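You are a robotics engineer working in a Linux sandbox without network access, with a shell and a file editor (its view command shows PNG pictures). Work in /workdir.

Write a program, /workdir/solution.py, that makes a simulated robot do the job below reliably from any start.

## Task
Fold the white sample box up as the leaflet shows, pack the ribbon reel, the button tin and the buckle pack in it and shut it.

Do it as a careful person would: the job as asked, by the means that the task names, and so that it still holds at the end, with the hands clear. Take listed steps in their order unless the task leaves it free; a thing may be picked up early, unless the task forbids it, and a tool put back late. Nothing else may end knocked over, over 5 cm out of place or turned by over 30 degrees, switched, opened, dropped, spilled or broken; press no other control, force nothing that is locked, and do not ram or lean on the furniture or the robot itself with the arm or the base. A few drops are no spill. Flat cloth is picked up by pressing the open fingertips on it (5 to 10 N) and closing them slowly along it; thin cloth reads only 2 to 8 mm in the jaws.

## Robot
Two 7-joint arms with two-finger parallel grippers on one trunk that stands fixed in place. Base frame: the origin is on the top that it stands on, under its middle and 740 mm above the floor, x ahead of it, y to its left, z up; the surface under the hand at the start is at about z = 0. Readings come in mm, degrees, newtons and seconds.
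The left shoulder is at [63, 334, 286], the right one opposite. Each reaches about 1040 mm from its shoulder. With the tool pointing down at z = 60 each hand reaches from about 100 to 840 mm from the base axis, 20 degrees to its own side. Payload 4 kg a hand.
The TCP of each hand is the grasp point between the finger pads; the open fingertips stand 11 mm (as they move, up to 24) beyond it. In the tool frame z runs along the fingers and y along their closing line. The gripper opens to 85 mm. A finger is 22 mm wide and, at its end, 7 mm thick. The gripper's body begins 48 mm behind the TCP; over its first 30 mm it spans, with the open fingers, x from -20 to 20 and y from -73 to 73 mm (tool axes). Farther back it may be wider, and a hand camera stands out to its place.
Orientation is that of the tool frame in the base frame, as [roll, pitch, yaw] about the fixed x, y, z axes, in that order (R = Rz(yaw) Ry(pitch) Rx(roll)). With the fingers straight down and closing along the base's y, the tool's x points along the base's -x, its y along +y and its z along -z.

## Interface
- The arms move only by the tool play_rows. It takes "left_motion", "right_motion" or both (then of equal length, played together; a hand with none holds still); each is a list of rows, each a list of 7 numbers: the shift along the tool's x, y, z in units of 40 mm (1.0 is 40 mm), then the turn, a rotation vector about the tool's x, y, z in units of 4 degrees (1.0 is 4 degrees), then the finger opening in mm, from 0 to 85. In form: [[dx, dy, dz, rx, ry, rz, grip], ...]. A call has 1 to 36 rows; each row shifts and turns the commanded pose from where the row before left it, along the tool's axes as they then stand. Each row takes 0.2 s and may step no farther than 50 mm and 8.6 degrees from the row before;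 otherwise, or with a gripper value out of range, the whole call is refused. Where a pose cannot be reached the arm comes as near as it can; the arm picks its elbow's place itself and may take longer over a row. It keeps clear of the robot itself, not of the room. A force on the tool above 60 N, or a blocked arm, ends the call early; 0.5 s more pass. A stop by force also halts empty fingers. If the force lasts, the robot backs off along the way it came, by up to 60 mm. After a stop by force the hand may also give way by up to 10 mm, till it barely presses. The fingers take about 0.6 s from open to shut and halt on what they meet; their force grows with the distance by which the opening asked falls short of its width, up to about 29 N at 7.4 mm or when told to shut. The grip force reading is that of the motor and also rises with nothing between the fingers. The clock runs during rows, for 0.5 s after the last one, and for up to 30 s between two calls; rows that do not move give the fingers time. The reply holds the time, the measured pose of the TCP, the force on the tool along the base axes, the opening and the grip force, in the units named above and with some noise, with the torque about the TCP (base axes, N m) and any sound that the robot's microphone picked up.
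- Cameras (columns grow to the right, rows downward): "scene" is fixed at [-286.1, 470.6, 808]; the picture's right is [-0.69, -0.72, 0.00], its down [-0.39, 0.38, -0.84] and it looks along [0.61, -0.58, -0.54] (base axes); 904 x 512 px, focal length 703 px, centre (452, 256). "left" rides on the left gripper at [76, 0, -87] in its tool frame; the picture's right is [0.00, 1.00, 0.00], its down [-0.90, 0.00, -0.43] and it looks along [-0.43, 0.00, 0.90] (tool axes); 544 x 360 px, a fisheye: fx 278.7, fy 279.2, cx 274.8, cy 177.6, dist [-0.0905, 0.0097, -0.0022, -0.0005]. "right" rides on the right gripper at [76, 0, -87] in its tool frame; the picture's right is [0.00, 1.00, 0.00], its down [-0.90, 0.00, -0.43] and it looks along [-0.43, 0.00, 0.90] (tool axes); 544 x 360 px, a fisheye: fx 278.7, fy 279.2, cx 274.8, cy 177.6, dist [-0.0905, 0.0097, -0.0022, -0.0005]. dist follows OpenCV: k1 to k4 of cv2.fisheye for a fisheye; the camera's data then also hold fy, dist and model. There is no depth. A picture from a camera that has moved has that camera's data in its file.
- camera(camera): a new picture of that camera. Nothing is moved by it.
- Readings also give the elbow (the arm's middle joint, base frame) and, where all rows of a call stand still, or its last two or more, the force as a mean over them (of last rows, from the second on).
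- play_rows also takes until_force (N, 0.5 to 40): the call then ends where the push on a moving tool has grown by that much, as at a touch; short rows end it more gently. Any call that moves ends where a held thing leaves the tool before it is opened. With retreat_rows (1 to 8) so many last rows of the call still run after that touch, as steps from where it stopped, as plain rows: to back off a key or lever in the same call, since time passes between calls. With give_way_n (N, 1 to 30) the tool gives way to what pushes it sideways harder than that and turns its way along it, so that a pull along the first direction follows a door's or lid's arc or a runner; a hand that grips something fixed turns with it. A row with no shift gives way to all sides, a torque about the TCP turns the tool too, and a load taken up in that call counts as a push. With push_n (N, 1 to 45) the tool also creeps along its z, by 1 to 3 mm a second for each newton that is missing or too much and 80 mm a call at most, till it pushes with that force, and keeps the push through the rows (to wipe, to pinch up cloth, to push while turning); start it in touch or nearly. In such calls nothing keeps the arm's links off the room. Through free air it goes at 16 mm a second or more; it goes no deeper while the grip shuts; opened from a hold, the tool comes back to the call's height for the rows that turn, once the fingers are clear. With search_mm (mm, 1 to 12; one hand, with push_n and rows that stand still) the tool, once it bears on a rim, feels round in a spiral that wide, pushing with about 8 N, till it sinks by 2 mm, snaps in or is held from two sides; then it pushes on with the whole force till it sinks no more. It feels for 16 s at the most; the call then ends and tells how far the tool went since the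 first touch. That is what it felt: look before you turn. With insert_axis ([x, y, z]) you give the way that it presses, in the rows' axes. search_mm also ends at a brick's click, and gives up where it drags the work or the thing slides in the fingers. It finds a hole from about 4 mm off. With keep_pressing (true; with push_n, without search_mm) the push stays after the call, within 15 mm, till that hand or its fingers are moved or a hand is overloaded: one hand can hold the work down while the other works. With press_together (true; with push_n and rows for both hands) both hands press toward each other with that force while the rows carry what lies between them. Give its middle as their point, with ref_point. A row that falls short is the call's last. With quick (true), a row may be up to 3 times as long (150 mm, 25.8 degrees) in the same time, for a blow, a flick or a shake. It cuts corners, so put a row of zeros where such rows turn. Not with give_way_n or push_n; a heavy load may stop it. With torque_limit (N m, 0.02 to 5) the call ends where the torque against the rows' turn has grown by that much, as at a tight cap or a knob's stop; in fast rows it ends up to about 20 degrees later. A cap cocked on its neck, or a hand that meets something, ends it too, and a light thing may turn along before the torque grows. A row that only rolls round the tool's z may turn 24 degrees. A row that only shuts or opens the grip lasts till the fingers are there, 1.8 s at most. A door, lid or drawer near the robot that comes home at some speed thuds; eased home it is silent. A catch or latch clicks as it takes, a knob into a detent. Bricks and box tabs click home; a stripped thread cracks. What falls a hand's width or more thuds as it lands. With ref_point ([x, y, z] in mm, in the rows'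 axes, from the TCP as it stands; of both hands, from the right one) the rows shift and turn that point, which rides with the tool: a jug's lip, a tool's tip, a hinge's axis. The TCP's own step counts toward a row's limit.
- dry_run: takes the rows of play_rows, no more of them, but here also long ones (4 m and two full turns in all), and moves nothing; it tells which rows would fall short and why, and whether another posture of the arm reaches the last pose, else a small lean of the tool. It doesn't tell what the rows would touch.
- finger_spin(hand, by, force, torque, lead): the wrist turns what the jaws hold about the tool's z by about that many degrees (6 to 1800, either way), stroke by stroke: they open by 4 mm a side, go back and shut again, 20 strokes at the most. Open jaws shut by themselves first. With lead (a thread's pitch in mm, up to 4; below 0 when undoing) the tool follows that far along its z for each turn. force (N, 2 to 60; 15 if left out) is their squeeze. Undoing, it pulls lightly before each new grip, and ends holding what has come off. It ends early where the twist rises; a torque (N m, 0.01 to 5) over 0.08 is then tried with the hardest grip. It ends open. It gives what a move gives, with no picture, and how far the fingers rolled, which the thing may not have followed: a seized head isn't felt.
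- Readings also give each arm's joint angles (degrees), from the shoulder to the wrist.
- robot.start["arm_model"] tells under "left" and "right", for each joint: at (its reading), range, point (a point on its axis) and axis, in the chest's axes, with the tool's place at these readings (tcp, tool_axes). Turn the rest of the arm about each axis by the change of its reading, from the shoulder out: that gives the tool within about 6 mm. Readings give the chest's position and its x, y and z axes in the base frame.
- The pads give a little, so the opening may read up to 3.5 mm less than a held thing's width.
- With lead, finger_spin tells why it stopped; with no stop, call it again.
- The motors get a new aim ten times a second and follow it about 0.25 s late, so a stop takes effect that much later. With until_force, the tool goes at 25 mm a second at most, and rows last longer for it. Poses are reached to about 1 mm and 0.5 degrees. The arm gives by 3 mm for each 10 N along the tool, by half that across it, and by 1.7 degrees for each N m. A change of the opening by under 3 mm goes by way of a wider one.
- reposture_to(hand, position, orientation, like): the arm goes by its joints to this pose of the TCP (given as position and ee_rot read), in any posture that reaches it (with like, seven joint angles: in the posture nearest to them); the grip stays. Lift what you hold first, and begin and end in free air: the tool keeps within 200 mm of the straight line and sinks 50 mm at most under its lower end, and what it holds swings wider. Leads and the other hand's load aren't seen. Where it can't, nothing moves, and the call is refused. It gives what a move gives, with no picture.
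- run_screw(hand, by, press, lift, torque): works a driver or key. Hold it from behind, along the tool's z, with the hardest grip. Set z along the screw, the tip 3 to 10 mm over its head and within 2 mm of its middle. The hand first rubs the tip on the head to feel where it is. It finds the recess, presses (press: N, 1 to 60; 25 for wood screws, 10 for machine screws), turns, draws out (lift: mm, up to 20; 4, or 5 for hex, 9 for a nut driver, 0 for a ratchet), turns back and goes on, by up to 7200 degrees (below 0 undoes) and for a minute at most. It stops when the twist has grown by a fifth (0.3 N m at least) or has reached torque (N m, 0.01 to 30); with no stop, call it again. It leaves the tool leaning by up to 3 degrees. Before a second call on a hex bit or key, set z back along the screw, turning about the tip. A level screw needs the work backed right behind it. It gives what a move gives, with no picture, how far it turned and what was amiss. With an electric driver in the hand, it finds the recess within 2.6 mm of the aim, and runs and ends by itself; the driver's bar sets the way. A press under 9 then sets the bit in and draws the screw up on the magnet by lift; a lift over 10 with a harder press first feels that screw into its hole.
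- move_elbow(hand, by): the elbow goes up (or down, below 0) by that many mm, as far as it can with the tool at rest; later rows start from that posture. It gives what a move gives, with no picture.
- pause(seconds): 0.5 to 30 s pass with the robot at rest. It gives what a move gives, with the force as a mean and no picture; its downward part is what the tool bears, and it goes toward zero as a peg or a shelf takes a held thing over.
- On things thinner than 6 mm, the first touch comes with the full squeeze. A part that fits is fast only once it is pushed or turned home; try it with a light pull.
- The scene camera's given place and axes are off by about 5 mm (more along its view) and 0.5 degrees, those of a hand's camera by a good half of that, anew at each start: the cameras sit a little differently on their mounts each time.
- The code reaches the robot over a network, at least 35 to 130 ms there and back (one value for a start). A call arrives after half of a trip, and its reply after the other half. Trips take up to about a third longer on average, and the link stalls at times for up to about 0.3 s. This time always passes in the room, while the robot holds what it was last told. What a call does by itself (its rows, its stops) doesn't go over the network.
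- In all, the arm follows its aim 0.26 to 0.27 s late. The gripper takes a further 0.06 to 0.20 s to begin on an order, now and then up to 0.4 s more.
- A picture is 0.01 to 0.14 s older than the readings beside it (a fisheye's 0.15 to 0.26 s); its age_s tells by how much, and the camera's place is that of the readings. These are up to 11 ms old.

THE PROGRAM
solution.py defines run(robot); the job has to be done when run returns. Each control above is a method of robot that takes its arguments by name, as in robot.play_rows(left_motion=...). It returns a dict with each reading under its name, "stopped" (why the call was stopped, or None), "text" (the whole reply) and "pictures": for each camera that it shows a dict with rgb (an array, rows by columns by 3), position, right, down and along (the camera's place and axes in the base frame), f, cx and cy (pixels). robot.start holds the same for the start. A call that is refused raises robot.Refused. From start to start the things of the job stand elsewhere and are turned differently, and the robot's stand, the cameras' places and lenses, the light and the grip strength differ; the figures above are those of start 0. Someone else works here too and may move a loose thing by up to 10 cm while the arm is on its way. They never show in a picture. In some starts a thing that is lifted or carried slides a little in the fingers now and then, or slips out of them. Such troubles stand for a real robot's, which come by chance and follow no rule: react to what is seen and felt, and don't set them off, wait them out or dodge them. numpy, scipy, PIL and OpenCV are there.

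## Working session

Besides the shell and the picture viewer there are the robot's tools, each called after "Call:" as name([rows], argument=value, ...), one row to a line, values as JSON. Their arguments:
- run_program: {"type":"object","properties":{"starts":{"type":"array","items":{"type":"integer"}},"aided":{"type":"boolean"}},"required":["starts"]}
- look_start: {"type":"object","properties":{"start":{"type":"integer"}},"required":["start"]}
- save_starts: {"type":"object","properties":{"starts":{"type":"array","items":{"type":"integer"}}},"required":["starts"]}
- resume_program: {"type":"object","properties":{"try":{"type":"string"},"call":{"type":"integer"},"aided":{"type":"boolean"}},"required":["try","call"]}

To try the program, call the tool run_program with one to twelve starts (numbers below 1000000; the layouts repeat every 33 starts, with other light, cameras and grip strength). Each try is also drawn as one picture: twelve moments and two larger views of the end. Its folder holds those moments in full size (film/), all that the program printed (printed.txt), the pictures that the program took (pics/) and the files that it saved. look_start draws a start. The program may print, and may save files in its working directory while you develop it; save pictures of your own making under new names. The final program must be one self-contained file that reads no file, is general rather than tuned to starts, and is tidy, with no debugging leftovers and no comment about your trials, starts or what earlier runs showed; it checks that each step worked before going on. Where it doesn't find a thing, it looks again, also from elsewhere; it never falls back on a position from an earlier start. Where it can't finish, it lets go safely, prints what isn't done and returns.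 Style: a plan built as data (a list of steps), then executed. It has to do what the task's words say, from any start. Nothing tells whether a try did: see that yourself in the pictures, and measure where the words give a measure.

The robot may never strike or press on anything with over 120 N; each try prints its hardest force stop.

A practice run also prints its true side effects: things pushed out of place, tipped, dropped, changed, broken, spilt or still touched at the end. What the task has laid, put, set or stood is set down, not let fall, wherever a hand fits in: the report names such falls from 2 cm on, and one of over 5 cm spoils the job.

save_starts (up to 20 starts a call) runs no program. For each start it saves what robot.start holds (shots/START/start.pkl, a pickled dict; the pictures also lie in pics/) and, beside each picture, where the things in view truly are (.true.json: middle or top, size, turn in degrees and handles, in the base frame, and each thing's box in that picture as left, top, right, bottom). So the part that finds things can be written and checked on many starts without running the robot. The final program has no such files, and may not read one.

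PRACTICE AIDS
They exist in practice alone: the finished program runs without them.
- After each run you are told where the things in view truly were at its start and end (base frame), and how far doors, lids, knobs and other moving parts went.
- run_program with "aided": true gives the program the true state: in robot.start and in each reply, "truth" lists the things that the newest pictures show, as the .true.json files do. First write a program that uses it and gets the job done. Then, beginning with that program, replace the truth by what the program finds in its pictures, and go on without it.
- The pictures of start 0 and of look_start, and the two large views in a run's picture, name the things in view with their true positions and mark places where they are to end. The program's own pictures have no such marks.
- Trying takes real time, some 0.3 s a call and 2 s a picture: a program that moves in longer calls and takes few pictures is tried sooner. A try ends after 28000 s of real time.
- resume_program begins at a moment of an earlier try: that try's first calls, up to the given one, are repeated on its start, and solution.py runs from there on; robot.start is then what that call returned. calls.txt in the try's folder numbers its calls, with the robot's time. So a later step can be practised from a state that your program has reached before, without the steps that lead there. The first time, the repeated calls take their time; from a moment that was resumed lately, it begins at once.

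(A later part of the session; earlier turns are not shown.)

```bash
cd /workdir; cat dev/e_plan.py
```

```text
# ---------------------------------------------------------------- the plan

class Step:
    """What is done to which part, the ways for the working hand and for the one that holds the box down,
    the creases' angles on the way, the angles afterwards and those that the card may spring back to."""

    def __init__(self, stage, action, name, ways=(), holds=(), through=(), result=(), states=()):
        self.stage, self.action, self.name = stage, action, name
        self.ways, self.holds, self.through, self.result, self.states = ways, holds, through, dict(result), states
        self.swept, self.troubles, self.begun = np.zeros((0, 3)), 0, False

    def __str__(self):
        return f"{self.action.replace('_', ' ')}: {self.name}"


def raised(angles, variants=({},)):
    """The card that stands off the table in any of some variants of the creases' angles."""
    card = np.vstack([card_points({**angles, **variant}) for variant in variants])
    return card[card[:, 2] > 8]


def make_plan():
    """The steps in order.  Those of one stage may be taken in any order.  The flap is bent less than the
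    other panels, as it is its spring against the front wall that keeps the lid shut."""
    def holds(*points):
        return hold_ways([vec(x, y, CARD) for x, y in points])

    def bending(name, *angles):
        return [{name: a} for a in angles]

    def square(*names):
        return dict.fromkeys(names, 90)

    floor = holds((0, 0), (0, 50), (0, -50), (-45, 0), (45, 0))
    rear = holds((0, 50), (-40, 50), (40, 50))
    fore = holds(*product((0, -45, 45), (-35, -10)))
    lid = holds((0, 220), (0, 170), (0, 265), (-45, 220), (45, 220))
    ears = [name for name in PANELS if "ear" in name]
    rolling = [dict(front=a, top=15, inner=10) for a in (0, 25, 50, 80)]
    curl_states = [dict(front=a, top=a + 3) for a in (0, 8, 17, 28, 39, 50)]
    front_states = bending("front", 0, 8, 16, 24, 32, 41, 50, 60) + [square("front", "top", "inner")]
    lid_states = [dict(back=b, lid=l) for b in range(0, 89, 8) for l in range(-8, max(b, 32) + 9, 8)]
    open_states = [state for state in lid_states if state["back"] <= 56]
    plan = [
        *(Step(1, "fold", f"{s} side", fold_ways(f"{s} side", (0, -40, 40), 161), floor,
               bending(f"{s} side", 30, 60, 90, 115, 140, 165), {f"{s} side": 92, f"{s} front ear": -42, f"{s} back ear": -42})
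          for s in HANDS),
        *(Step(2, "tuck_in", ear, ear_ways(ear, 157 if "back" in ear else 148), floor, bending(ear, -42, 0, 45, 90), {ear: 85})
          for ear in ears),
        Step(3, "curl", "front", curl_ways(), rear, rolling, dict(front=50, top=53, inner=0), curl_states),
        Step(4, "lock", "front", lock_ways(), rear, rolling,
             square("front", "top", "inner", "left side", "right side", "left front ear", "right front ear"), front_states),
        *(Step(5, "fold", f"{s} wing", fold_ways(f"{s} wing", (0, -25, 25), 170), lid,
               bending(f"{s} wing", 30, 60, 90, 115, 140, 165), {f"{s} wing": 96}) for s in HANDS),
        Step(5, "fold", "flap", fold_ways("flap", (0, -40, 40), 116), lid, bending("flap", 30, 60, 90, 115), {"flap": 66}),
        Step(6, "swing_up", "back", swing_ways(), fore, bending("back", 17, 34, 51, 68), dict(back=17, lid=0, flap=63), open_states),
        Step(7, "stand_up", "back", push_ways(False), fore, bending("back", 40, 65, 90), dict(back=38, lid=0), open_states),
        *(Step(8 + i, "pack", name, states=open_states) for i, name in enumerate(THINGS)),
        Step(11, "shut", "lid", push_ways(True), guide_ways(),
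             bending("back", 40, 65) + [dict(back=90, lid=a, flap=68) for a in (0, 20, 35, 52)],
             square("back", "lid", "flap", "left wing", "right wing", "left back ear", "right back ear"), lid_states),
    ]
    for step in plan:
        angles = {name: a for s in plan if s.stage <= step.stage and s is not step for name, a in s.result.items()}
        if step.through:
            states = np.array([card_points({**angles, **variant}, BORDERS) for variant in step.through])
            step.swept = states[(np.ptp(states, axis=0).max(1) > 5) & (states[..., 2] > 8)]
            if step.action != "shut":
                step.holds = clear_of(step.holds, raised(angles, step.through))
    return plan


# ---------------------------------------------------------------- choosing hands, ways and the box's place

def shortfall(value, wanted):
    """What it costs to have less room than wanted; with none at all it can't be done."""
    return np.where(value > 0, 4 * np.clip(1 - value / wanted, 0, 1) ** 2, np.inf)


def rate(hand, ways, pose, room, skip=0):
    """For a hand and the ways' frame at pose: (cost, way, balls of the arm) of those that can be done, best first."""
    ways = [way for way in ways if hand in way.hands]
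    if not ways:
        return []
    sizes = np.array([len(way.P) for way in ways])
    joints, elbow, _ = posture(hand, place(pose, np.vstack([w.P for w in ways])), spin(pose[2]) @ np.vstack([w.R for w in ways]))
    cost = vec(*[w.cost for w in ways]) + shortfall(np.minimum.reduceat(joints, sizes.cumsum() - sizes), 30)
    live = np.isfinite(cost)
    if not live.any():
        return []
    ways, elbow, sizes = [w for w, ok in zip(ways, live) if ok], elbow[live.repeat(sizes)], sizes[live]
    balls = arm_centres(hand, place(pose, np.vstack([w.centres for w in ways])), elbow)
    footing = np.where(balls[:, :2, 2] < 21, room.on_table(balls[:, :2]) + 5, np.inf).min(1)
    margins = np.minimum(room.clearance(balls, skip), footing) - 10
    cost = cost[live] + shortfall(np.minimum.reduceat(margins, sizes.cumsum() - sizes), 30)
    rated = zip(cost, ways, np.split(balls, sizes.cumsum()[:-1]))
    return sorted((entry for entry in rated if np.isfinite(entry[0])), key=lambda entry: entry[0])


def choose(step, pose, room, held=None, roughly=False):
    """The cheapest (cost, working hand, way, hold) for a step; held = (hand, hold) costs less, as it is there."""
    best = (np.inf, None, None, None)
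    if (room.look_up(room.space, place(pose, step.swept)) < 4).any():
        return best
    for hand in HANDS:
        strokes = rate(hand, step.ways, pose, room)[:4 if roughly else None]
        if not strokes or strokes[0][0] >= best[0]:
            continue
        if not step.holds:
            best = (strokes[0][0], hand, strokes[0][1], None)
            continue
        holds = rate(other(hand), step.holds[::len(step.holds) // 90 + 1 if roughly else 1], pose, room)
        if held and held[0] != hand and held[1] in step.holds:
            holds += [(-3, hold, balls) for _, hold, balls in rate(held[0], [held[1]], pose, room)]
        hold_costs, hold_balls = vec(*[h[0] for h in holds]), np.array([h[2][-1] for h in holds])
        for cost, way, balls in strokes:
            hopeful = np.flatnonzero(cost + hold_costs < best[0])
            for some in np.array_split(hopeful, len(hopeful) // 20 + 1):
                some = some[cost + hold_costs[some] < best[0]]
                if len(some):
                    total = cost + hold_costs[some] + shortfall(ball_gap(hold_balls[some], ARM_RADII, balls, ARM_RADII) - 25, 30)
                    if total.min() < best[0]:
                        best = (total.min(), hand, way, holds[some[total.argmin()]][1])
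    return best


def worth(steps, pose, room):
    """What is gained with the box at pose: by the next steps that can be done there, and a little by later ones."""
    gain, last_stage = 0.0, np.inf
    for step in steps:
        if step.stage > last_stage and gain == 0:
            break
        cost = choose(step, pose, room, roughly=True)[0]
        gain += max(GAIN - cost, 0) * (1 if step.stage <= last_stage else 0.3)
        if cost >= GAIN:
            last_stage = min(last_stage, step.stage)
    return gain


GAIN = 10.0
GRID_STEP, GRID_CELLS = vec(20, 20, 5), np.array([26, 26, 36])
BORNE = np.c_[np.vstack([oblong(150, 130), [(0, 150)]]), np.zeros(5)]


def slides(pose, angles, room, turning):
    """The poses that the box can be slid to, the effort of each and the index of the pose before it.
    On the way it may overhang the table's edge by more than where it is left."""
    cells = GRID_CELLS * (1, 1, turning)
    shape = 2 * cells + 1
    poses = pose + (np.indices(shape).reshape(3, -1).T - cells) * GRID_STEP
    start = len(poses) // 2
    card = np.vstack([np.unique(np.round(card_points(angles, BORDERS) / 3) * 3, axis=0), np.c_[oblong(70, 70), [10] * 4]])
    support = room.on_table(place_each(poses, BORNE)).min(1)
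    margin = support + 35
    for some in np.array_split(np.r_[start, np.flatnonzero(margin > 0)], 40):
        margin[some] = np.minimum(margin[some], room.card_clearance(poses[some], card))
    away = np.linalg.norm((poses - pose) / GRID_STEP, axis=1)
    free = margin > np.minimum(8, margin[start] - 3 + 2 * away)
    effort = 1 + 4 * np.clip(1 - np.minimum(margin, support) / 35, 0, 2) ** 2
    index = np.pad(np.where(free, np.arange(len(poses)), -1).reshape(shape), 1, constant_values=-1)
    graph = sparse.csr_matrix((len(poses), len(poses)))
    for move in list(product((-1, 0, 1), repeat=3))[:13]:
        a, b = index.ravel(), np.roll(index, move, (0, 1, 2)).ravel()
        a, b = a[(a >= 0) & (b >= 0)], b[(a >= 0) & (b >= 0)]
        graph += sparse.csr_matrix(((effort[a] + effort[b]) / 2 * np.linalg.norm(move), (a, b)), graph.shape)
    total, before = dijkstra(graph, directed=False, indices=start, return_predecessors=True)
    return poses, np.where((support > 8) | (away == 0), total, np.inf), before


def best_slide(steps, pose, angles, room, random):
    """The legs by which to slide the box to the best place for the next steps; or None, if it is best left.
    With no wall to take it by, it is dragged just so far that one can be put up."""
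    grips = wall_ways(angles)
    poses, effort, before = slides(pose, angles, room, bool(grips))
    within = np.flatnonzero(np.isfinite(effort))
    tree, values = cKDTree(poses[within] / GRID_STEP), {}

    def value(at, bother):
        gain = worth(steps, at, room) if grips else max(worth([step], at, room) for step in steps[:2])
        return gain - bother if gain > 0 else -np.inf

    def weigh(nodes):
        values.update({n: value(poses[n], 4 + effort[n] / 12 if grips else 1 + effort[n] / 3) for n in set(nodes) - set(values)})

    def best_nodes(count):
        return sorted(values, key=values.get, reverse=True)[:count]

    likely = 1 / (effort[within] + 10)
    for _ in range(4):
        weigh(random.choice(within, 300, p=likely / likely.sum()))
        if np.isfinite(max(values.values())):
            break
    for spread in (4, 3, 2, 1.5, 1):
        around = poses[best_nodes(5)].repeat(7, 0) / GRID_STEP
        weigh(within[tree.query(around + spread * random.normal(size=around.shape))[1]])
    staying = value(pose, 0)
    grips = grips or hold_ways([vec(x, y, CARD) for x, y in product((0, -40, 40), (70, 30, 0))], (0, 12))
    for node in best_nodes(25):
        path = [node]
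        while before[path[-1]] >= 0:
            path.append(before[path[-1]])
        path = poses[path[::-1]]
        path[1:-1] = (path[:-2] + 2 * path[1:-1] + path[2:]) / 4
        legs = values[node] > staying and cut_up(path, grips, angles, room)
        if legs:
            return legs
    return None


def cut_up(path, grips, angles, room):
    """Cuts a path of the box into legs (hand, grip, poses of the box), each as long as one grip lasts."""
    grips = clear_of(grips, card_points(angles), 3, 6)
    costs = {}
    for hand, grip in product(HANDS, grips):
        P, R = place_each(path, grip.P[-1:])[:, 0], spin(path[:, 2]) @ grip.R[-1]
        joints, elbow, _ = posture(hand, P, R)
        margin = room.clearance(arm_centres(hand, place_each(path, grip.centres[-1]), elbow)) - 10
        costs[hand, grip] = grip.cost + shortfall(joints - 8, 30) + shortfall(margin, 30)
    legs, at = [], 0
    while at < len(path) - 1:
        def gain(key):
            worst = np.maximum.accumulate(costs[key][at:])
            gains = np.arange(len(worst)) + 5 * (np.arange(len(worst)) == len(worst) - 1) - 2 * worst
            return gains[1:].max(), at + 1 + gains[1:].argmax()
        key = max(costs, key=gain)
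        value, end = gain(key)
        if not np.isfinite(value):
            return None
        legs.append((*key, path[at:end + 1]))
        at = end
    return legs


SLOTS = {"ribbon reel": vec(-44, -9, CARD), "button tin": vec(44, -9, CARD), "buckle pack": vec(0, 40, CARD)}


def carry_ways(name, thing, base, around, card, room):
    """Ways to set a thing down in the box, each with a way to pick it up, in its own frame, at the same lean.
    around are points of the base frame and card points of the box frame to keep clear of."""
    half = THINGS[name].max(0)
    round_ = len(THINGS[name]) > 4
    ways = []
    for hand, lean, across in product(HANDS, (0, -18, 18, -34, 34), (0,) if round_ else (0, 1)):
        gap = min(2 * half[across] + 24, 85)
        yaws = np.arange(0, 360, 15) if round_ else vec(90, 270) + 90 * across
        picks = [grip_way(base * Z, yaw, lean, gap, abs(lean) / 12 + 2.5 * across) for yaw in yaws]
        for cost, pick, _ in rate(hand, clear_of(picks, unplace(thing, around), 2), thing, room, 6)[:1]:
            ways += [grip_way(SLOTS[name], yaw, lean, 2 * half[across] + 10, cost + abs(sin(yaw)) * round_, hands=[hand], pick=pick)
                     for yaw in (np.arange(0, 360, 45) if round_ else vec(0, 180) + 90 * across)]
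    return clear_of(ways, card, 2)


def thing_points(name, pose, base):
    outline = THINGS[name]
    rim = np.vstack([along([*a, 0], [*b, 0], 6) for a, b in zip(outline, np.roll(outline, -1, 0))])
    return place(pose, np.vstack([rim + (base + h) * Z for h in (6, THING_HEIGHT)]))
```

```bash
cd /workdir; cat dev/a_core.py
```

```text
"""Folds the white sample box, packs the three trimmings in it and shuts it.

Lengths are in mm, angles in degrees, forces in N.  The box frame has its origin on the table
under the middle of the box's floor, y toward the lid and z up.
"""
import re
import time
from itertools import product

import cv2
import numpy as np
from scipy import ndimage, sparse
from scipy.sparse.csgraph import dijkstra
from scipy.spatial import cKDTree
from scipy.spatial.distance import cdist
from scipy.spatial.transform import Rotation

X, Y, Z = np.eye(3)
HANDS = ("left", "right")


class Trouble(Exception):
    """A step did not come out as it should."""


class Barred(Trouble):
    """There is no free path for a hand."""


# ---------------------------------------------------------------- geometry

def vec(*values):
    return np.array(values, float)


def unit(v):
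    return v / np.linalg.norm(v, axis=-1, keepdims=True)


def sin(a):
    return np.sin(np.radians(a))


def cos(a):
    return np.cos(np.radians(a))


def bearing(v):
    return np.degrees(np.arctan2(v[..., 1], v[..., 0]))


def heading(a):
    return np.stack([cos(a), sin(a), np.zeros_like(a, dtype=float)], -1)


def wrap(a):
    return (a + 180) % 360 - 180


def turn(rotvec):
    return Rotation.from_rotvec(rotvec, degrees=True).as_matrix()


def spin(a):
    return turn(np.multiply.outer(a, Z))


def angle_between(R0, R1):
    return np.degrees(Rotation.from_matrix(R0.T @ R1).magnitude())


def downward(yaw, lean=np.zeros(3)):
    """A tool that points down with its x toward yaw; the wrist then leans by the level vector lean."""
    return turn(np.cross(Z, lean)) @ spin(yaw) @ np.diag([1.0, -1.0, -1.0])


def place(pose, points):
    """Points of a frame that lies on the table at pose = (x, y, yaw), in the base frame."""
    return points @ spin(pose[2]).T + vec(pose[0], pose[1], 0)


def place_each(poses, points):
    return points @ spin(poses[:, 2]).transpose(0, 2, 1) + poses[:, None] * vec(1, 1, 0)


def unplace(pose, points):
    return (points - vec(pose[0], pose[1], 0)) @ spin(pose[2])


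def segment_distance(points, a, b):
    d = points - a
    t = np.clip(d @ (b - a) / ((b - a) @ (b - a)), 0, 1)
    return np.linalg.norm(d - t[..., None] * (b - a), axis=-1)


def along(a, b, step):
    return np.linspace(a, b, max(2, int(np.ceil(np.linalg.norm(np.subtract(b, a)) / step)) + 1))


def inside(polygon, points):
    """Whether the points lie in a convex polygon."""
    edges = np.roll(polygon, -1, 0) - polygon
    d = points[..., None, :2] - polygon
    side = edges[:, 0] * d[..., 1] - edges[:, 1] * d[..., 0]
    return (side >= 0).all(-1) | (side <= 0).all(-1)


def both_sides(*right_half):
    return [*right_half, *[(-x, y) for x, y in right_half[::-1]]]


def oblong(width, length):
    return np.array(both_sides((width / 2, -length / 2), (width / 2, length / 2)))


def oblong_distance(outline, points):
    beyond = abs(points[..., :2]) - outline.max(0)
    return np.linalg.norm(np.maximum(beyond, 0), axis=-1) + np.minimum(beyond.max(-1), 0)


def disc(width):
    return width / 2 * heading(np.arange(0, 360, 15))[:, :2]


# ---------------------------------------------------------------- the box

CARD = 3.0
HALF_W, HALF_D, WALL = 96.5, 86.6, 51.0
EAR_Y, LID_HALF_W, LID_Y, FLAP_Y = 83.2, 92.1, 137.6, 300.5
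TOP_Y, INNER_Y, INNER_END = -137.6, -144.4, -192.3


def blank_panels():
    """name: (parent, point of the crease, direction from the crease into the panel, outline), as cut."""
    panels = {
        "floor": (None, None, None, both_sides((HALF_W, -HALF_D), (HALF_W, HALF_D))),
        "front": ("floor", -HALF_D * Y, -Y, both_sides((HALF_W, TOP_Y), (HALF_W, -HALF_D))),
        "top": ("front", TOP_Y * Y, -Y, both_sides((92.5, INNER_Y), (92.5, TOP_Y))),
        "inner": ("top", INNER_Y * Y, -Y, both_sides((90, INNER_END), (93.8, INNER_Y))),
        "back": ("floor", HALF_D * Y, Y, both_sides((95, HALF_D), (95, LID_Y))),
        "lid": ("back", LID_Y * Y, Y, both_sides((LID_HALF_W, LID_Y), (LID_HALF_W, FLAP_Y))),
        "flap": ("lid", FLAP_Y * Y, Y, both_sides((88, FLAP_Y), (75.5, 343.3))),
    }
    for s, hand in ((-1, "left"), (1, "right")):
        def mirrored(*points, ys=1):
            return [(s * x, ys * y) for x, y in points]
        panels[hand + " side"] = ("floor", s * HALF_W * X, s * X,
                                  mirrored((HALF_W, -EAR_Y), (147.3, -EAR_Y), (147.3, EAR_Y), (HALF_W, EAR_Y)))
        panels[hand + " wing"] = ("lid", s * LID_HALF_W * X + 231 * Y, s * X,
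                                  mirrored((LID_HALF_W, 142), (103, 147), (118, 163), (128, 180), (134.7, 193),
                                           (134.7, 277.5), (LID_HALF_W, 295)))
        for ys, end in ((-1, "front"), (1, "back")):
            panels[f"{hand} {end} ear"] = (hand + " side", ys * EAR_Y * Y, ys * Y,
                                           mirrored((98.5, EAR_Y), (145.4, EAR_Y), (145.4, 123), (135.7, 141.3),
                                                    (98.5, 141.3), ys=ys))
    return {name: (*p[:3], np.array(p[3], float)) for name, p in panels.items()}


PANELS = blank_panels()


def panel_frames(angles):
    """For each panel, (R, t) that takes its flat points to the box frame with the creases at these angles."""
    frames = {"floor": (np.eye(3), np.zeros(3))}
    for name, (parent, point, outward, _) in PANELS.items():
        if parent:
            R0, t0 = frames[parent]
            R = turn(np.cross(outward, Z) * angles.get(name, 0))
            pivot = point + CARD / 2 * Z
            frames[name] = (R0 @ R, R0 @ (pivot - R @ pivot) + t0)
    return frames


def panel_samples(outline, step=12):
    rim = np.vstack([along(a, b, step) for a, b in zip(outline, np.roll(outline, -1, 0))])
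    lo, hi = outline.min(0), outline.max(0)
    grid = np.mgrid[lo[0]:hi[0]:step, lo[1]:hi[1]:step].reshape(2, -1).T
    flat = np.vstack([rim, grid[inside(outline, grid)]])
    return np.c_[flat, np.full(len(flat), CARD / 2)]


SAMPLES = {name: panel_samples(panel[3]) for name, panel in PANELS.items()}
BORDERS = {name: np.vstack([along([*a, CARD / 2], [*b, CARD / 2], 25)[1:] for a, b in zip(outline, np.roll(outline, -1, 0))])
           for name, (*_, outline) in PANELS.items()}


def card_points(angles, samples=SAMPLES):
    """Points all over the card, or along the panels' borders, in the box frame."""
    return np.vstack([samples[name] @ R.T + t for name, (R, t) in panel_frames(angles).items()])


# ---------------------------------------------------------------- the robot's shape and reach

UPPER_ARM, FOREARM, WRIST_TO_TCP = 420.8, 314.3, 309.5
SHOULDER = {"left": vec(60, 330, 285.7), "right": vec(60, -330, 285.7)}
POLE = [(vec(0, 0, 0), vec(0, 0, 40), 52), (vec(-80, 0, 105), vec(52, 0, 105), 34),
        (vec(0, 0, 110), vec(-250, 0, 1060), 32)]
FEET = [(s * vec(1, 1, 0), s + 10 * Z, 50) for s in SHOULDER.values()]
FIXED_BALLS = np.array([(*p, r) for a, b, r in POLE + FEET for p in along(a, b, r)])


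def other(hand):
    return HANDS[1 - HANDS.index(hand)]


def tip_length(gap):
    """How far the fingertips stand beyond the TCP."""
    return np.interp(gap, (0, 20, 40, 60, 85), (24, 24.2, 22.8, 18.8, 11.2))


def lowest_tip(R, gap):
    """How far the fingertips reach below the TCP."""
    return -min((R @ vec(x, y, tip_length(gap)))[2] for x in (-11, 11) for y in (-gap / 2 - 7, gap / 2 + 7))


def hand_balls(gap):
    """Balls (x, y, z, radius) that cover a hand, in the tool frame; the fingers' come first."""
    tip, y = tip_length(gap), gap / 2
    pairs = [(0, y + 3, tip - 10, 11), (0, y + 5, tip - 28, 12), (0, y + 12, tip - 48, 17),
             (0, 28 + 0.7 * y, tip - 68, 19), (0, 44 + 0.25 * y, -64 - 0.25 * y, 20), (0, 18, -74, 26),
             (56, 28, -152, 25)]
    singles = [(0, 0, -112, 41), (-42, 0, -102, 22), (80, 0, -100, 23), (52, 0, -112, 14),
               (0, 0, -150, 39), (0, 0, -190, 39), (0, 0, -230, 39), (0, 0, -268, 42), (0, 0, -WRIST_TO_TCP, 50)]
    return np.array([(x, s * y, z, r) for x, y, z, r in pairs for s in (1, -1)] + singles)


def hand_centres(P, R, gap):
    """Centres (n, balls, 3) of a hand's balls at n poses."""
    gaps = np.broadcast_to(gap, len(P))
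    kinds, index = np.unique(gaps, return_inverse=True)
    local = np.array([hand_balls(g)[:, :3] for g in kinds])[index]
    return P[:, None] + local @ R.transpose(0, 2, 1)


HAND_RADII = hand_balls(0)[:, 3]
FOREARM_AT, UPPER_AT = vec(0.17, 0.34, 0.5, 0.67, 0.84, 1.0), vec(0.15, 0.3, 0.45, 0.6, 0.75, 0.88)
ARM_RADII = np.r_[HAND_RADII, 44, 44, 46, 48, 50, 58, np.full(6, 52)]


def arm_centres(hand, centres, elbow):
    """Adds the balls of the forearm and the upper arm to those of a hand."""
    wrist, shoulder = centres[:, -1], SHOULDER[hand]
    return np.concatenate([centres, wrist[:, None] + FOREARM_AT[:, None] * (elbow - wrist)[:, None],
                           shoulder + UPPER_AT[:, None] * (elbow - shoulder)[:, None]], 1)


def posture(hand, P, R):
    """The elbow-up posture at n poses: the room left to the joints' ends (as mm), the elbow, the last joint."""
    axis = R[:, :, 2]
    reach = P - WRIST_TO_TCP * axis - SHOULDER[hand]
    d = np.linalg.norm(reach, axis=1)
    toward = reach / d[:, None]
    hinge = unit(np.cross(Z, toward))
    first = np.clip((UPPER_ARM ** 2 - FOREARM ** 2 + d ** 2) / (2 * d), 0, UPPER_ARM)
    upper = first[:, None] * toward + np.sqrt(UPPER_ARM ** 2 - first ** 2)[:, None] * np.cross(toward, hinge)
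    forearm = unit(reach - upper)
    bend = np.degrees(np.arccos(np.clip((forearm * axis).sum(1), -1, 1)))
    wrist_hinge = np.cross(forearm, axis)
    wrist_hinge = unit(wrist_hinge * np.sign((wrist_hinge * hinge).sum(1))[:, None] + 0.1 * hinge)
    roll = np.degrees(np.arctan2((wrist_hinge * R[:, :, 0]).sum(1), -(wrist_hinge * R[:, :, 1]).sum(1)))
    room = np.min([722 - d, d - 246, 3 * (115 - bend), 1.5 * (170 - abs(roll)), 2 * (170 - abs(bearing(reach))),
                   np.hypot(reach[:, 0], reach[:, 1]) - 120], 0)
    return room, SHOULDER[hand] + upper, roll


def arm_balls(hand, poses):
    """Centres of the whole arm's balls at poses (p, R, gap)."""
    P, R, gaps = (np.array(column) for column in zip(*poses))
    return arm_centres(hand, hand_centres(P, R, gaps), posture(hand, P, R)[1])


def to_chart(hand, P, R):
    """Poses as (bearing, radius and height of the wrist, lean out and across, roll): straight lines
    in these terms keep the tool pointing down and never wind the wrist past its end."""
    wrist = P - WRIST_TO_TCP * R[:, :, 2] - SHOULDER[hand] * vec(1, 1, 0)
    azimuth = bearing(wrist)
    local = spin(-azimuth) @ R
    up = -local[:, :, 2]
    lean = np.degrees(np.arccos(np.clip(up[:, 2], -1, 1)))[:, None] * heading(bearing(up))
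    roll = bearing((turn(-np.cross(Z, lean)) @ local)[:, :, 0])
    return np.c_[azimuth, np.hypot(wrist[:, 0], wrist[:, 1]), wrist[:, 2], lean[:, :2], roll]


def from_chart(hand, C):
    R = spin(C[:, 0]) @ downward(C[:, 5], np.c_[C[:, 3:5], np.zeros(len(C))])
    wrist = SHOULDER[hand] * vec(1, 1, 0) + C[:, 1:2] * heading(C[:, 0]) + C[:, 2:3] * Z
    return wrist + WRIST_TO_TCP * R[:, :, 2], R


CHART_SCALE = vec(8, 1, 1, 5.5, 5.5, 3)
OPEN_AIR = (-160, 240, 380, -15, -15, -150), (160, 660, 900, 15, 15, 150)
TUCKED_IN = (-160, 222, 420, 10, -8, -150), (160, 240, 480, 20, 8, 150)


TABLE, BOARD, BOARD_HEIGHT = oblong(1500, 800), oblong(100, 280), 9.0
LEAFLET_W, LEAFLET_TOP, LEAFLET_HEEL = 420, vec(0, 135, 265), vec(0, 193, 0)
THING_HEIGHT, CLUTTER_HEIGHT = 18.5, 110.0


class Room:
    """Distances to what the arms and the box must keep clear of.  The wall is behind the table's +y edge."""

    STEP, CORNER, CELLS = 12.0, vec(-840, -1200, 0), (166, 201, 76)

    def __init__(self, table, leaflet, board, clutter):
        self.table, self.board = table, board
        grid = np.moveaxis(np.indices(self.CELLS), 0, -1) * self.STEP + self.CORNER
        ground, z = grid[:, :, :1], grid[:1, :1, :, 2]
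        wall = TABLE[:, 1].max() + 5 - unplace(table, ground)[..., 1]
        low = [(oblong_distance(BOARD, unplace(board, ground)), BOARD_HEIGHT + THING_HEIGHT),
               (cKDTree(clutter).query(ground)[0] - 10, CLUTTER_HEIGHT)]
        q = unplace(leaflet, grid)
        aside = np.maximum(abs(q[..., 0]) - LEAFLET_W / 2, 0)
        q[..., 0] = 0
        tent = np.hypot(aside, np.min([segment_distance(q, np.zeros(3), end) for end in (LEAFLET_TOP, LEAFLET_HEEL)], 0)) - 5
        self.plan = np.min([wall, tent[:, :, :1], *(d for d, _ in low)], 0)[..., 0]
        self.space = np.minimum(tent, wall)
        for d, height in low:
            self.space = np.minimum(self.space, np.hypot(np.maximum(d, 0), np.maximum(z - height, 0)))
        for a, b, r in POLE + FEET:
            self.space = np.minimum(self.space, segment_distance(grid, a, b) - r)

    def look_up(self, field, points):
        cells = np.moveaxis((points - self.CORNER) / self.STEP, -1, 0)[:field.ndim]
        return ndimage.map_coordinates(field, cells, order=1, mode="nearest")

    def clearance(self, centres, skip=0):
        """Of whole arms (n, balls, 3), but for their first balls and the root of the upper arm."""
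        keep = np.r_[skip:len(ARM_RADII) - len(UPPER_AT), -3, -2, -1]
        return (self.look_up(self.space, centres[:, keep]) - ARM_RADII[keep]).min(1)

    def card_clearance(self, poses, card):
        """Of points of the box at many poses.  Flat card passes under the robot's feet."""
        flat = card[:, 2] < CARD + 2
        return np.hstack([self.look_up(self.plan, place_each(poses, card[flat])),
                          self.look_up(self.space, place_each(poses, card[~flat]))]).min(1)

    def on_table(self, points):
        """How far the points lie within the table's edges."""
        return -oblong_distance(TABLE, unplace(self.table, points))


def ball_gap(a, radii_a, b, radii_b):
    """Least gap of each of n sets of balls a (n, k, 3) to all the balls b (..., m, 3)."""
    b = b.reshape(-1, 3)
    d = cdist(a.reshape(-1, 3), b) - np.resize(radii_b, len(b))
    return (d.min(1).reshape(a.shape[:2]) - radii_a).min(1)


def connect(start, goal, advance, sample):
    """A path between two points, found by growing a tree from each; or None.
    advance(a, b) tells how far one gets from a straight toward b."""
    trees = [[start]], [[goal]]
    for i in range(800):
        aim, branches = sample(), {}
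        for side in (i % 2, 1 - i % 2):
            near = min(trees[side], key=lambda branch: np.linalg.norm(branch[-1] - aim))
            aim = advance(near[-1], aim)
            branches[side] = near + [aim]
            trees[side].append(branches[side])
        if branches[0][-1] is branches[1][-1]:
            break
    else:
        return None
    points = branches[0] + branches[1][-2::-1]
    points = [point for a, b in zip(points, points[1:]) for point in along(a, b, 120)[1:]]
    path = [start]
    while points:
        far = next((k for k in range(len(points) - 1, 0, -1) if advance(path[-1], points[k]) is points[k]), 0)
        path, points = path + [points[far]], points[far + 1:]
    return path


# ---------------------------------------------------------------- moving the arms

class Arms:
    """The robot's controls, in terms of poses in the base frame."""

    def __init__(self, robot):
        self.robot = robot
        self.reply = robot.start
        self.gap = {hand: 85.0 for hand in HANDS}
        self.carried, self.clicks = None, 0
        self.random = np.random.default_rng(0)

    def call(self, control, **arguments):
        self.reply = getattr(self.robot, control)(**arguments)
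        self.clicks += str(self.reply.get("heard")).count("click")

    def pose(self, hand):
        return (vec(*self.reply[hand + "_position"]),
                Rotation.from_euler("xyz", self.reply[hand + "_ee_rot"], degrees=True).as_matrix())

    def force(self, hand):
        return vec(*self.reply[hand + "_contact_force"])

    def tip_height(self, hand):
        p, R = self.pose(hand)
        return p[2] - lowest_tip(R, self.gap[hand])

    def chart(self, hand):
        return to_chart(hand, *(part[None] for part in self.pose(hand)))[0]

    def centres(self, hand):
        p, R = self.pose(hand)
        return arm_centres(hand, hand_centres(p[None], R[None], self.gap[hand]), vec(*self.reply[hand + "_elbow"])[None])

    def rows(self, hand, poses, step, twist):
        """The rows that lead through the poses, each with the pose that it ends at."""
        p, R = self.pose(hand)
        rows = []
        for p1, R1, *gap in poses:
            self.gap[hand] = float(gap[0]) if gap else self.gap[hand]
            rotvec = Rotation.from_matrix(R.T @ R1).as_rotvec(degrees=True)
            n = int(np.ceil(max(np.linalg.norm(p1 - p) / step, np.linalg.norm(rotvec) / twist, 1)))
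            shift = (p1 - p) / n
            for _ in range(n):
                row = [*(R.T @ shift / 40).tolist(), *(rotvec / n / 4).tolist(), self.gap[hand]]
                p, R = p + shift, R @ turn(rotvec / n)
                rows.append((row, (p, R, self.gap[hand])))
        return rows

    def play(self, hand, poses, step=48, twist=8.4, push=None, **options):
        """Moves through poses (p, R) or (p, R, gap); push is a force (base frame) to keep up meanwhile.
        Returns whether a stop ended the move.  Card that slides off an empty hand doesn't stop it."""
        while poses:
            if push is not None:
                options.update(push_n=float(np.linalg.norm(push)), insert_axis=unit(push @ self.pose(hand)[1]).tolist())
            rows, ends = zip(*self.rows(hand, poses, step, twist))
            self.call("play_rows", **{hand + "_motion": list(rows[:36])}, **options)
            stop, done = self.reply["stopped"], 36
            if stop:
                if "left the tool" not in stop or self.carried:
                    return True
                done = max(1, int(re.search(r"row (\d+)", stop)[1]) - 1)
            poses = ends[done:]
        return False

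    def move(self, hand, poses, **options):
        """The same, where nothing should stop the hand."""
        if self.play(hand, poses, **options) or np.linalg.norm(self.pose(hand)[0] - poses[-1][0]) > 25:
            raise Trouble(f"the {hand} hand was stopped on its way")

    def can_follow(self, hand, poses):
        """Asks the robot, with nothing moving, whether the hand gets to all these poses."""
        gap = self.gap[hand]
        rows = [row for row, _ in self.rows(hand, poses[::-1 - len(poses) // 36][::-1], 1000, 180)]
        self.gap[hand] = gap
        text = self.robot.dry_run(**{hand + "_motion": rows})["text"]
        return all(float(by) < 3 for by in re.findall(r"short by ([\d.]+) mm", text))

    def reach(self, hand, p, R, within=0.8):
        """Goes straight to a pose and takes out the error that a long move leaves."""
        for _ in range(3):
            if np.linalg.norm(self.pose(hand)[0] - p) < within and angle_between(self.pose(hand)[1], R) < 1:
                return
            self.move(hand, [(p, R)])
        if np.linalg.norm(self.pose(hand)[0] - p) > within + 3:
            raise Trouble(f"the {hand} hand does not reach its pose")

    def raise_elbow(self, hand):
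        """Brings the elbow back to where the plans take it to be."""
        highest = posture(hand, *(part[None] for part in self.pose(hand)))[1][0]
        if np.linalg.norm(highest - self.reply[hand + "_elbow"]) > 60:
            self.call("move_elbow", hand=hand, by=400)

    def rise(self, hand, radius, height):
        """Takes a hand high up and its arm into the posture that the plans take it to have."""
        here, side = self.chart(hand), 1 if hand == "right" else -1
        self.play(hand, self.thin_out(hand, [here, np.r_[here[:2], max(here[2], 690), here[3:]]]))
        last_joint = np.clip(self.reply[hand + "_joint angles"][-1], -120, 120)
        goal = vec(here[0], radius, height, 0, 0, side * last_joint)
        (p,), (R,) = from_chart(hand, goal[None])
        try:
            self.call("reposture_to", hand=hand, position=p.tolist(),
                      orientation=Rotation.from_matrix(R).as_euler("xyz", degrees=True).tolist(),
                      like=vec(side * here[0], 10, 0, 70, 0, 100, last_joint).tolist())
        except self.robot.Refused:
            self.play(hand, self.thin_out(hand, [self.chart(hand), goal]))
            self.raise_elbow(hand)

    def turned_over(self, hand):
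        """Whether the arm has got into a posture with its first joint pointing away from the hand or its wrist bent backward."""
        first, *_, wrist, _ = self.reply[hand + "_joint angles"]
        return abs(first * (1 if hand == "right" else -1) - self.chart(hand)[0]) > 85 or wrist < -30

    def travel(self, hand, route):
        """Follows a route in stretches, as the elbow lags on a long one.  Returns whether it got to the end."""
        for start in range(0, len(route), 12):
            stretch = route[start:start + 12]
            if self.play(hand, stretch) or np.linalg.norm(self.pose(hand)[0] - stretch[-1][0]) > 25:
                return False
            self.raise_elbow(hand)
        return True

    def shift(self, hand, by, **options):
        p, R = self.pose(hand)
        return self.play(hand, [(p + by, R)], **options)

    def touch(self, hand, by, force=2.5):
        return self.shift(hand, by, step=5, until_force=force)

    def stay(self, hand, rows, **options):
        return self.play(hand, [self.pose(hand)] * rows, **options)

    def set_gap(self, hand, gap):
        if gap != self.gap[hand]:
            self.gap[hand] = float(gap)
            self.call("play_rows", **{hand + "_motion": [[0, 0, 0, 0, 0, 0, float(gap)]]})

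    def close(self, hand):
        """Shuts the fingers and gives the width of what is between them."""
        self.gap[hand] = 0.0
        self.call("play_rows", **{hand + "_motion": [[0, 0, 0, 0, 0, 0, 0]]})
        return self.reply[hand + "_finger_gap"]

    def pause(self, hand, seconds):
        """Gives the mean force on a hand meanwhile."""
        self.call("pause", seconds=seconds)
        return vec(*self.reply[hand + "_mean force"])

    def picture(self, camera):
        return self.robot.camera(camera=camera)["pictures"][camera]

    def balls(self):
        """Balls (x, y, z, radius) that cover the whole robot."""
        return np.vstack([FIXED_BALLS, *(np.c_[self.centres(hand)[0], ARM_RADII] for hand in HANDS)])

    def route(self, hand, p, R, gap, room, card, margin=22, behind=0):
        """Poses that lead the hand to (p, R), clear of the room, the card and the other arm; or None.
        The elbow gets no farther behind the shoulder than told, since there the arm may turn over into another posture."""
        others, tree = self.centres(other(hand)), cKDTree(card)
        widest = max(gap, self.gap[hand])

        def clearance(C):
            P, Rs = from_chart(hand, C)
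            joints, elbow, _ = posture(hand, P, Rs)
            hands = [hand_centres(P, Rs, g) for g in {gap, widest}]
            arm = arm_centres(hand, hands[0], elbow)
            ahead = ((elbow - SHOULDER[hand]) * heading(C[:, 0])).sum(1) + margin + behind - 12
            return np.min([joints + margin, ahead, room.clearance(arm), ball_gap(arm, ARM_RADII, others, ARM_RADII) - 5]
                          + [(np.minimum(tree.query(h)[0], h[..., 2]) - HAND_RADII).min(1) for h in hands], 0)

        here = self.pose(hand)
        ends = to_chart(hand, np.array([here[0], p]), np.array([here[1], R])) * CHART_SCALE
        at_ends = np.minimum(clearance(ends / CHART_SCALE), margin) - 3

        def advance(a, b):
            C = along(a, b, 16)
            blocked = clearance(C / CHART_SCALE) < np.minimum((at_ends + 0.15 * cdist(C, ends)).min(1), margin)
            return C[max(blocked.argmax() - 2, 0)] if blocked.any() else b

        def sample():
            kind = self.random.integers(3)
            if kind == 2:
                return ends[self.random.integers(2)] + self.random.normal(size=6) * 90 + 100 * np.eye(6)[2]
            return self.random.uniform(*(OPEN_AIR, TUCKED_IN)[kind]) * CHART_SCALE

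        for rise in (0, 40, 90, 160, 250, 330):
            lifted = ends.copy()
            lifted[:, 2] = np.maximum(ends[:, 2], ends[:, 2].min() + rise)
            path = [ends[0], *lifted, ends[1]] if rise else list(ends)
            if all(advance(a, b) is b for a, b in zip(path, path[1:])):
                break
        else:
            path = connect(*ends, advance, sample) if at_ends[1] > -15 else None
        return path and self.thin_out(hand, np.array(path) / CHART_SCALE)

    @staticmethod
    def thin_out(hand, path):
        """Poses along a path of the chart, each as far from the last as one row goes."""
        poses = []
        for a, b in zip(path, path[1:]):
            P, R = from_chart(hand, along(a * CHART_SCALE, b * CHART_SCALE, 4) / CHART_SCALE)
            last = 0
            for i in range(1, len(P)):
                if i == len(P) - 1 or np.linalg.norm(P[i + 1] - P[last]) > 47 or angle_between(R[last], R[i + 1]) > 8.2:
                    poses.append((P[i], R[i]))
                    last = i
        return poses
```

```bash
cd /workdir; sed -n 1,340p dev/f_job.py
```

```text
# ---------------------------------------------------------------- the job

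class Moved(Exception):
    """Something is not where it was; the step has to be thought over."""


def posed(frame, run, by=np.zeros(3)):
    """Poses of a frame that lies on the table, in the base frame."""
    return [(place(frame, p) + by, spin(frame[2]) @ R, gap) for p, R, gap in run]


def way_start(frame, way):
    return posed(frame, [way.start])[0]


class Job:
    def __init__(self, robot):
        self.arms, self.sight, self.room = Arms(robot), Sight(), None
        self.angles, self.loose, self.packed, self.fallen = {}, {}, {}, set()
        self.held, self.tried, self.origin, self.placed = None, [], None, False
        self.states, self.poorest = (), 0.4

    @property
    def box(self):
        return self.sight.box

    def run_of(self, way, *names, by=np.zeros(3)):
        return posed(self.box, [pose for name in names for pose in way.runs[name]], by)

    def toward(self, direction):
        return spin(self.box[2]) @ direction

    def obstacles(self, but=None):
        """Points of the card and of the trimmings that lie about."""
        return np.vstack([place(self.box, card_points(self.angles))]
                         + [thing_points(name, *where) for name, where in self.loose.items() if name != but])

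    # ------------------------------------------------------------ looking

    def views(self, cameras=CAMERAS):
        time.sleep(0.4)
        return [View(camera, self.arms.picture(camera), self.arms.balls()) for camera in cameras]

    def look_round(self, radius, height, rolls):
        """Views from high up, all round each hand."""
        arms, views = self.arms, []
        for hand in HANDS:
            arms.rise(hand, radius, height)
        for hand in HANDS:
            for roll in rolls if arms.chart(hand)[5] < 0 else rolls[::-1]:
                arms.play(hand, arms.thin_out(hand, [arms.chart(hand), np.r_[arms.chart(hand)[:5], roll]]))
                views += self.views([hand])
        return views + self.views(["scene"])

    def survey(self):
        """Finds the table and what is on it."""
        sight, views = self.sight, []
        for look, enough in (((380, 750, (-120, 0, 120)), 1), ((420, 690, (-160, -60, 60, 160)), 0.6)):
            views += self.look_round(*look)
            sight.learn_table_colour(views)
            table, table_score = sight.find_table(views)
            blank, blank_score = sight.find_blank(views, table)
            sight.expect_box(blank, 10)
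            sight.fit(views)
            leaflet, leaflet_score = sight.find_leaflet(views, table)
            things = {name: sight.find_thing(views, name, table, 750, BOARD_HEIGHT) for name in THINGS}
            if min(table_score / 0.25, blank_score / 0.6, leaflet_score / 0.78, *(s / 0.35 for _, s in things.values())) > enough:
                break
        else:
            raise Trouble("the box, the leaflet or a trimming is not to be seen")
        board, _ = sight.find_board(views, np.mean([pose for pose, _ in things.values()], 0))
        self.room = sight.room = Room(table, leaflet, board, sight.find_clutter(views, table, board))
        self.loose = {name: (pose, BOARD_HEIGHT) for name, (pose, _) in things.items()}

    def expect(self, pose, doubt, angles):
        self.sight.expect_box(pose, doubt)
        for name, angle in angles.items():
            self.sight.expect_angle(name, angle, 12 if angle < -20 else 4)

    def allow_for(self, step, unsure=True):
        """Lets the next looks weigh the states that a step may have left the card in.  When a step is tried
        again, a poorer fit will do, as a camera close to the card magnifies each misfit."""
        self.states = step.states if unsure else ()
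        self.poorest = 0.4 - 0.04 * min(step.troubles, 2)

    def fit(self, views, doubt):
        """Fits the box and its springy creases to the views.  Gives how well it fits, and the creases' angles."""
        sight = self.sight
        angles = self.angles | sight.likeliest(views, self.states)
        self.expect(self.box, doubt, angles)
        share, count = sight.fit(views)
        return share * (count > 30), angles

    def recognise(self, views, doubt, span):
        """Fits the box where it should be and, unless that fits very well, within span of there.  A poorer fit
        will do where the box seems not to have moved; with none, all stays as it was."""
        sight, fits = self.sight, []
        self.expect(self.box, doubt, self.angles)
        state, spread = sight.state.copy(), sight.spread.copy()
        for reach in (0, 15, span):
            if reach:
                sight.search(views, reach)
            share, angles = self.fit(views, 5 if reach else doubt)
            stayed = np.linalg.norm((self.box - state[:3]) * vec(1, 1, 3)) < 2 * doubt
            fits.append((share + 0.03 * (not reach), share > (self.poorest if stayed else 0.52), angles, sight.state, sight.spread))
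            sight.state, sight.spread = state.copy(), spread.copy()
            if share > 0.72:
                break
        _, enough, *estimate = max(fits, key=lambda fit: fit[0])
        if enough:
            self.angles, sight.state, sight.spread = estimate
        return enough

    def locate(self, doubt=4):
        """Measures where the box is from where the hands are."""
        if not self.recognise(self.views(), doubt, 30 if self.held else 120):
            raise Trouble("the box is not to be seen as it should be")

    def confirm(self):
        """Looks at the box once more before a hand goes down to it."""
        before = self.box
        self.locate()
        if np.linalg.norm((self.box - before) * vec(1, 1, 4)) > 18:
            raise Moved

    def check(self, step, felt):
        """Looks whether the card stands as the step should leave it.  If it was felt to bend, less will do."""
        views, undone = self.views(), {name: self.angles.get(name, 0) for name in step.result}
        if self.sight.favours(views, step.result, undone) < (-0.5 if felt else 0.1):
            raise Trouble(f"the {step.name} has not stayed where it should")
        self.angles.update(step.result)
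        self.recognise(views, 4, 30)

    def overview(self, middle):
        """Views of a place from both hands, held high over it as far as they get there."""
        self.let_go()
        views = []
        for hand in HANDS:
            self.park(hand, facing=middle)
            views += self.views([hand])
        return views + self.views(["scene"])

    def find_box(self):
        """Looks for the box from above, in ever wider bounds and with other guesses at its lid.  Tells whether it was seen."""
        known = self.angles
        for span in (120, 120, 300):
            views = self.overview(self.box)
            for guess in [{}] + [state for state in self.states if "lid" in state][15::18]:
                self.angles = known | guess
                if self.recognise(views, 8, span):
                    return True
        self.angles = known
        return False

    def find_thing(self, name, views, span):
        """Measures anew where a trimming lies and tells whether it was seen.  One that fell may lie upside down."""
        for by_colour in (True, False) if name in self.fallen else (True,):
            pose, base = self.loose[name]
            for _ in range(2):
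                pose, score = self.sight.find_thing(views, name, pose, span, base, by_colour)
                assumed, base = base, self.ground_at(pose)
                if score < 0.35 or base == assumed:
                    break
            if score >= 0.35:
                self.loose[name] = pose, base
                return True
        return False

    def ground_at(self, pose):
        point = pose * vec(1, 1, 0)
        if oblong_distance(BOARD, unplace(self.room.board, point)) < 0:
            return BOARD_HEIGHT
        return CARD if oblong_distance(PANELS["floor"][3], unplace(self.box, point)) < 0 else 0.0

    # ------------------------------------------------------------ getting about

    def go(self, hand, p, R, gap, margin=22):
        """Brings a hand to a pose through free air."""
        arms = self.arms
        for behind in (0, 0, 100):
            route = arms.route(hand, p, R, gap, self.room, self.obstacles(arms.carried), margin, behind)
            if route:
                break
            if not (self.held and self.held[0] != hand):
                direct = arms.thin_out(hand, [arms.chart(hand), to_chart(hand, p[None], R[None])[0]])
                self.park(other(hand), arm_balls(hand, [(*pose, gap) for pose in direct[::-3]]))
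        else:
            raise Barred(f"there is no free path for the {hand} hand")
        if not arms.travel(hand, [(*pose, gap) for pose in route]):
            raise Trouble(f"the {hand} hand was stopped on its way")
        arms.reach(hand, p, R, 3)

    def hover(self, hand, pose, up=90, margin=22):
        """Brings a hand as far above a pose as it gets with ease, for its camera to look."""
        p, R, gap = pose
        others = self.arms.centres(other(hand))
        ways = [Way((up - h) / 25, at=[(p + h * Z, R, gap)]) for h in np.linspace(0, up, 4)]
        free = [way.start for _, way, balls in rate(hand, ways, np.zeros(3), self.room)
                if ball_gap(balls, ARM_RADII, others, ARM_RADII)[0] > 25]
        self.go(hand, *(free[0] if free else pose), margin)

    def park(self, hand, keep_off=np.zeros((0, 3)), facing=None):
        """Takes a hand up, out of the way of the other arm and of these balls, or to where it sees a place."""
        arms = self.arms
        here = arms.chart(hand)
        rolls = [np.clip(here[5], -120, 120)] if facing is None else (-135, -45, 45, 135)
        C = np.array(list(product(range(-160, 161, 10), (300, 380, 460, 540), (610, 700), [0], [0], rolls)))
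        P, R = from_chart(hand, C)
        joints, elbow, _ = posture(hand, P, R)
        balls = arm_centres(hand, hand_centres(P, R, arms.gap[hand]), elbow)
        others = np.vstack([arms.centres(other(hand))[0], keep_off.reshape(-1, 3)])
        cost = (np.linalg.norm((C - here) * CHART_SCALE, axis=1) / 200 + shortfall(joints, 30)
                + shortfall(self.room.clearance(balls) - 25, 40) + 3 * shortfall(ball_gap(balls, ARM_RADII, others, ARM_RADII) - 30, 110))
        if facing is not None:
            cost += np.linalg.norm((P - 170 * R[:, :, 0] - facing)[:, :2], axis=1) / 25 + arms.random.uniform(0, 3, len(C))
        for i in np.argsort(cost)[:8]:
            route = np.isfinite(cost[i]) and arms.route(hand, P[i], R[i], arms.gap[hand], self.room, self.obstacles())
            if route and arms.travel(hand, route):
                return

    def make_room(self, hand, poses, also=np.zeros((0, 3))):
        """Parks the other hand if it is where this one has to go, or where the box will pass."""
        balls, others = arm_balls(hand, poses), self.arms.centres(other(hand))
        if ball_gap(others, ARM_RADII, balls, ARM_RADII)[0] < 60 or len(also) and ball_gap(others, ARM_RADII, also, [0])[0] < 40:
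            self.park(other(hand), balls)

    def let_go(self):
        """The pressing hand aims well below the table, so it rises straight until it is free."""
        if self.held:
            hand, self.held = self.held[0], None
            p, R = self.arms.pose(hand)
            self.arms.shift(hand, 38 * Z)
            self.arms.play(hand, [(p - 45 * R[:, 2], R)])

    def come_down(self, hand, way):
        """Puts the shut fingers on the card."""
        self.hover(hand, way_start(self.box, way), 60)
        self.confirm()
        above, (p, R, _) = self.run_of(way, "down")
        self.arms.move(hand, [above])
        self.arms.reach(hand, p + 12 * Z, R, 1.5)
        if not self.arms.touch(hand, -20 * Z) or abs(self.arms.pose(hand)[0][2] - p[2]) > 6:
            raise Trouble("the card is not felt where it should be")
        self.held = hand, way

    def hold(self, hand, way, force):
        """Presses the card down and keeps it so."""
        arms = self.arms
        self.come_down(hand, way)
        for force in (force, 0.75 * force, 0.55 * force):
            blocked = arms.stay(hand, 4, push=-force * Z, keep_pressing=True)
            for _ in range(3):
                aside = arms.force(hand) * vec(1, 1, 0)
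                if not blocked and np.linalg.norm(aside) > 2.5:
                    blocked = arms.shift(hand, 0.6 * aside, push=-force * Z, keep_pressing=True)
            if not blocked:
                return
            way.cost += 1
        raise Trouble("the box can't be held down")

    def begin(self, step, force=38):
        """Picks the hands and a way, holds the box down and brings the working hand to the way's start.
        Where the holding arm would bar its path, the working hand goes first."""
        _, hand, way, hold = choose(step, self.box, self.room, self.held)
        self.tried = [hold]
        if self.held != (other(hand), hold):
            self.let_go()
            self.make_room(other(hand), self.run_of(hold, "down"))
            self.hold(other(hand), hold, force)
        self.tried = [hold, way]
        try:
            self.hover(hand, way_start(self.box, way))
        except Barred:
            way.cost += 1
            self.let_go()
            self.hover(hand, way_start(self.box, way), 30)
            self.hold(other(hand), hold, force)
            self.hover(hand, way_start(self.box, way), 30)
        self.confirm()
        self.tried = [way]
        if not self.arms.can_follow(hand, self.run_of(way, *way.runs)):
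            raise Trouble(f"the {hand} hand would fall short")
        self.arms.move(hand, [way_start(self.box, way)])
        return hand, way

    # ------------------------------------------------------------ sliding the box

    def slide(self, legs):
        arms = self.arms
        self.let_go()
        for hand, grip, path in legs:
            swept = place_each(path, raised(self.angles)[::5]).reshape(-1, 3)
            self.make_room(hand, [posed(pose, grip.runs["down"])[k] for pose in path for k in (0, 1)], swept)
            if grip.start[2] == 0:
                self.drag(hand, grip, path)
                return
            self.hover(hand, way_start(self.box, grip))
            self.confirm()
            above, at = self.run_of(grip, "down")
            arms.reach(hand, *above[:2], 1.5)
            if arms.play(hand, [at], until_force=5):
                raise Trouble("the fingers don't get round the wall")
            if not 0.8 < arms.close(hand) < 16:
                raise Trouble("the wall is not in the fingers")
            fading = np.clip(1 - np.arange(len(path)) / min(4, len(path) - 1), 0, 1)
            path = path + fading[:, None] * (self.box - path[0])
            for part in np.array_split(path[1:], len(path) // 12 + 1):
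                poses = [(*posed(pose, grip.runs["down"])[1][:2], 0) for pose in part]
                stopped = arms.play(hand, poses)
                p, R = arms.pose(hand)
                yaw = part[-1, 2] + wrap(bearing((R @ grip.R[-1].T)[:, 0]) - part[-1, 2])
                self.sight.expect_box(p * vec(1, 1, 0) - spin(yaw) @ grip.P[-1] * vec(1, 1, 0) + yaw * Z, 5)
                if stopped or np.linalg.norm(arms.force(hand)[:2]) > 10:
                    raise Trouble("the box catches on something")
            arms.set_gap(hand, 30)
            arms.shift(hand, 60 * Z)
            self.locate(6)

    def drag(self, hand, grip, path):
        """Moves the flat blank by pressing on it; it follows the finger by about three quarters."""
        self.come_down(hand, grip)
        self.arms.stay(hand, 3, push=-22 * Z)
        for move in np.diff(path, axis=0):
            self.arms.shift(hand, move / 0.77, step=10, push=-22 * Z)
        self.let_go()
        self.sight.expect_box(self.box + path[-1] - path[0], 10)
        self.find_box()

    def next_step(self, todo):
        """The easiest of the steps that are due; where none is easy, the box is slid to a better place."""
        for step in todo:
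            if step.action == "pack" and not step.ways:
                self.plan_packing(step, todo)
        for _ in range(4):
            due = [step for step in todo if step.stage == todo[0].stage]
            costs = [choose(step, self.box, self.room, self.held)[0] + 2 * step.troubles for step in due]
            step, walls = due[int(np.argmin(costs))], bool(wall_ways(self.angles))
            cost = min(costs) - 2 * step.troubles
```

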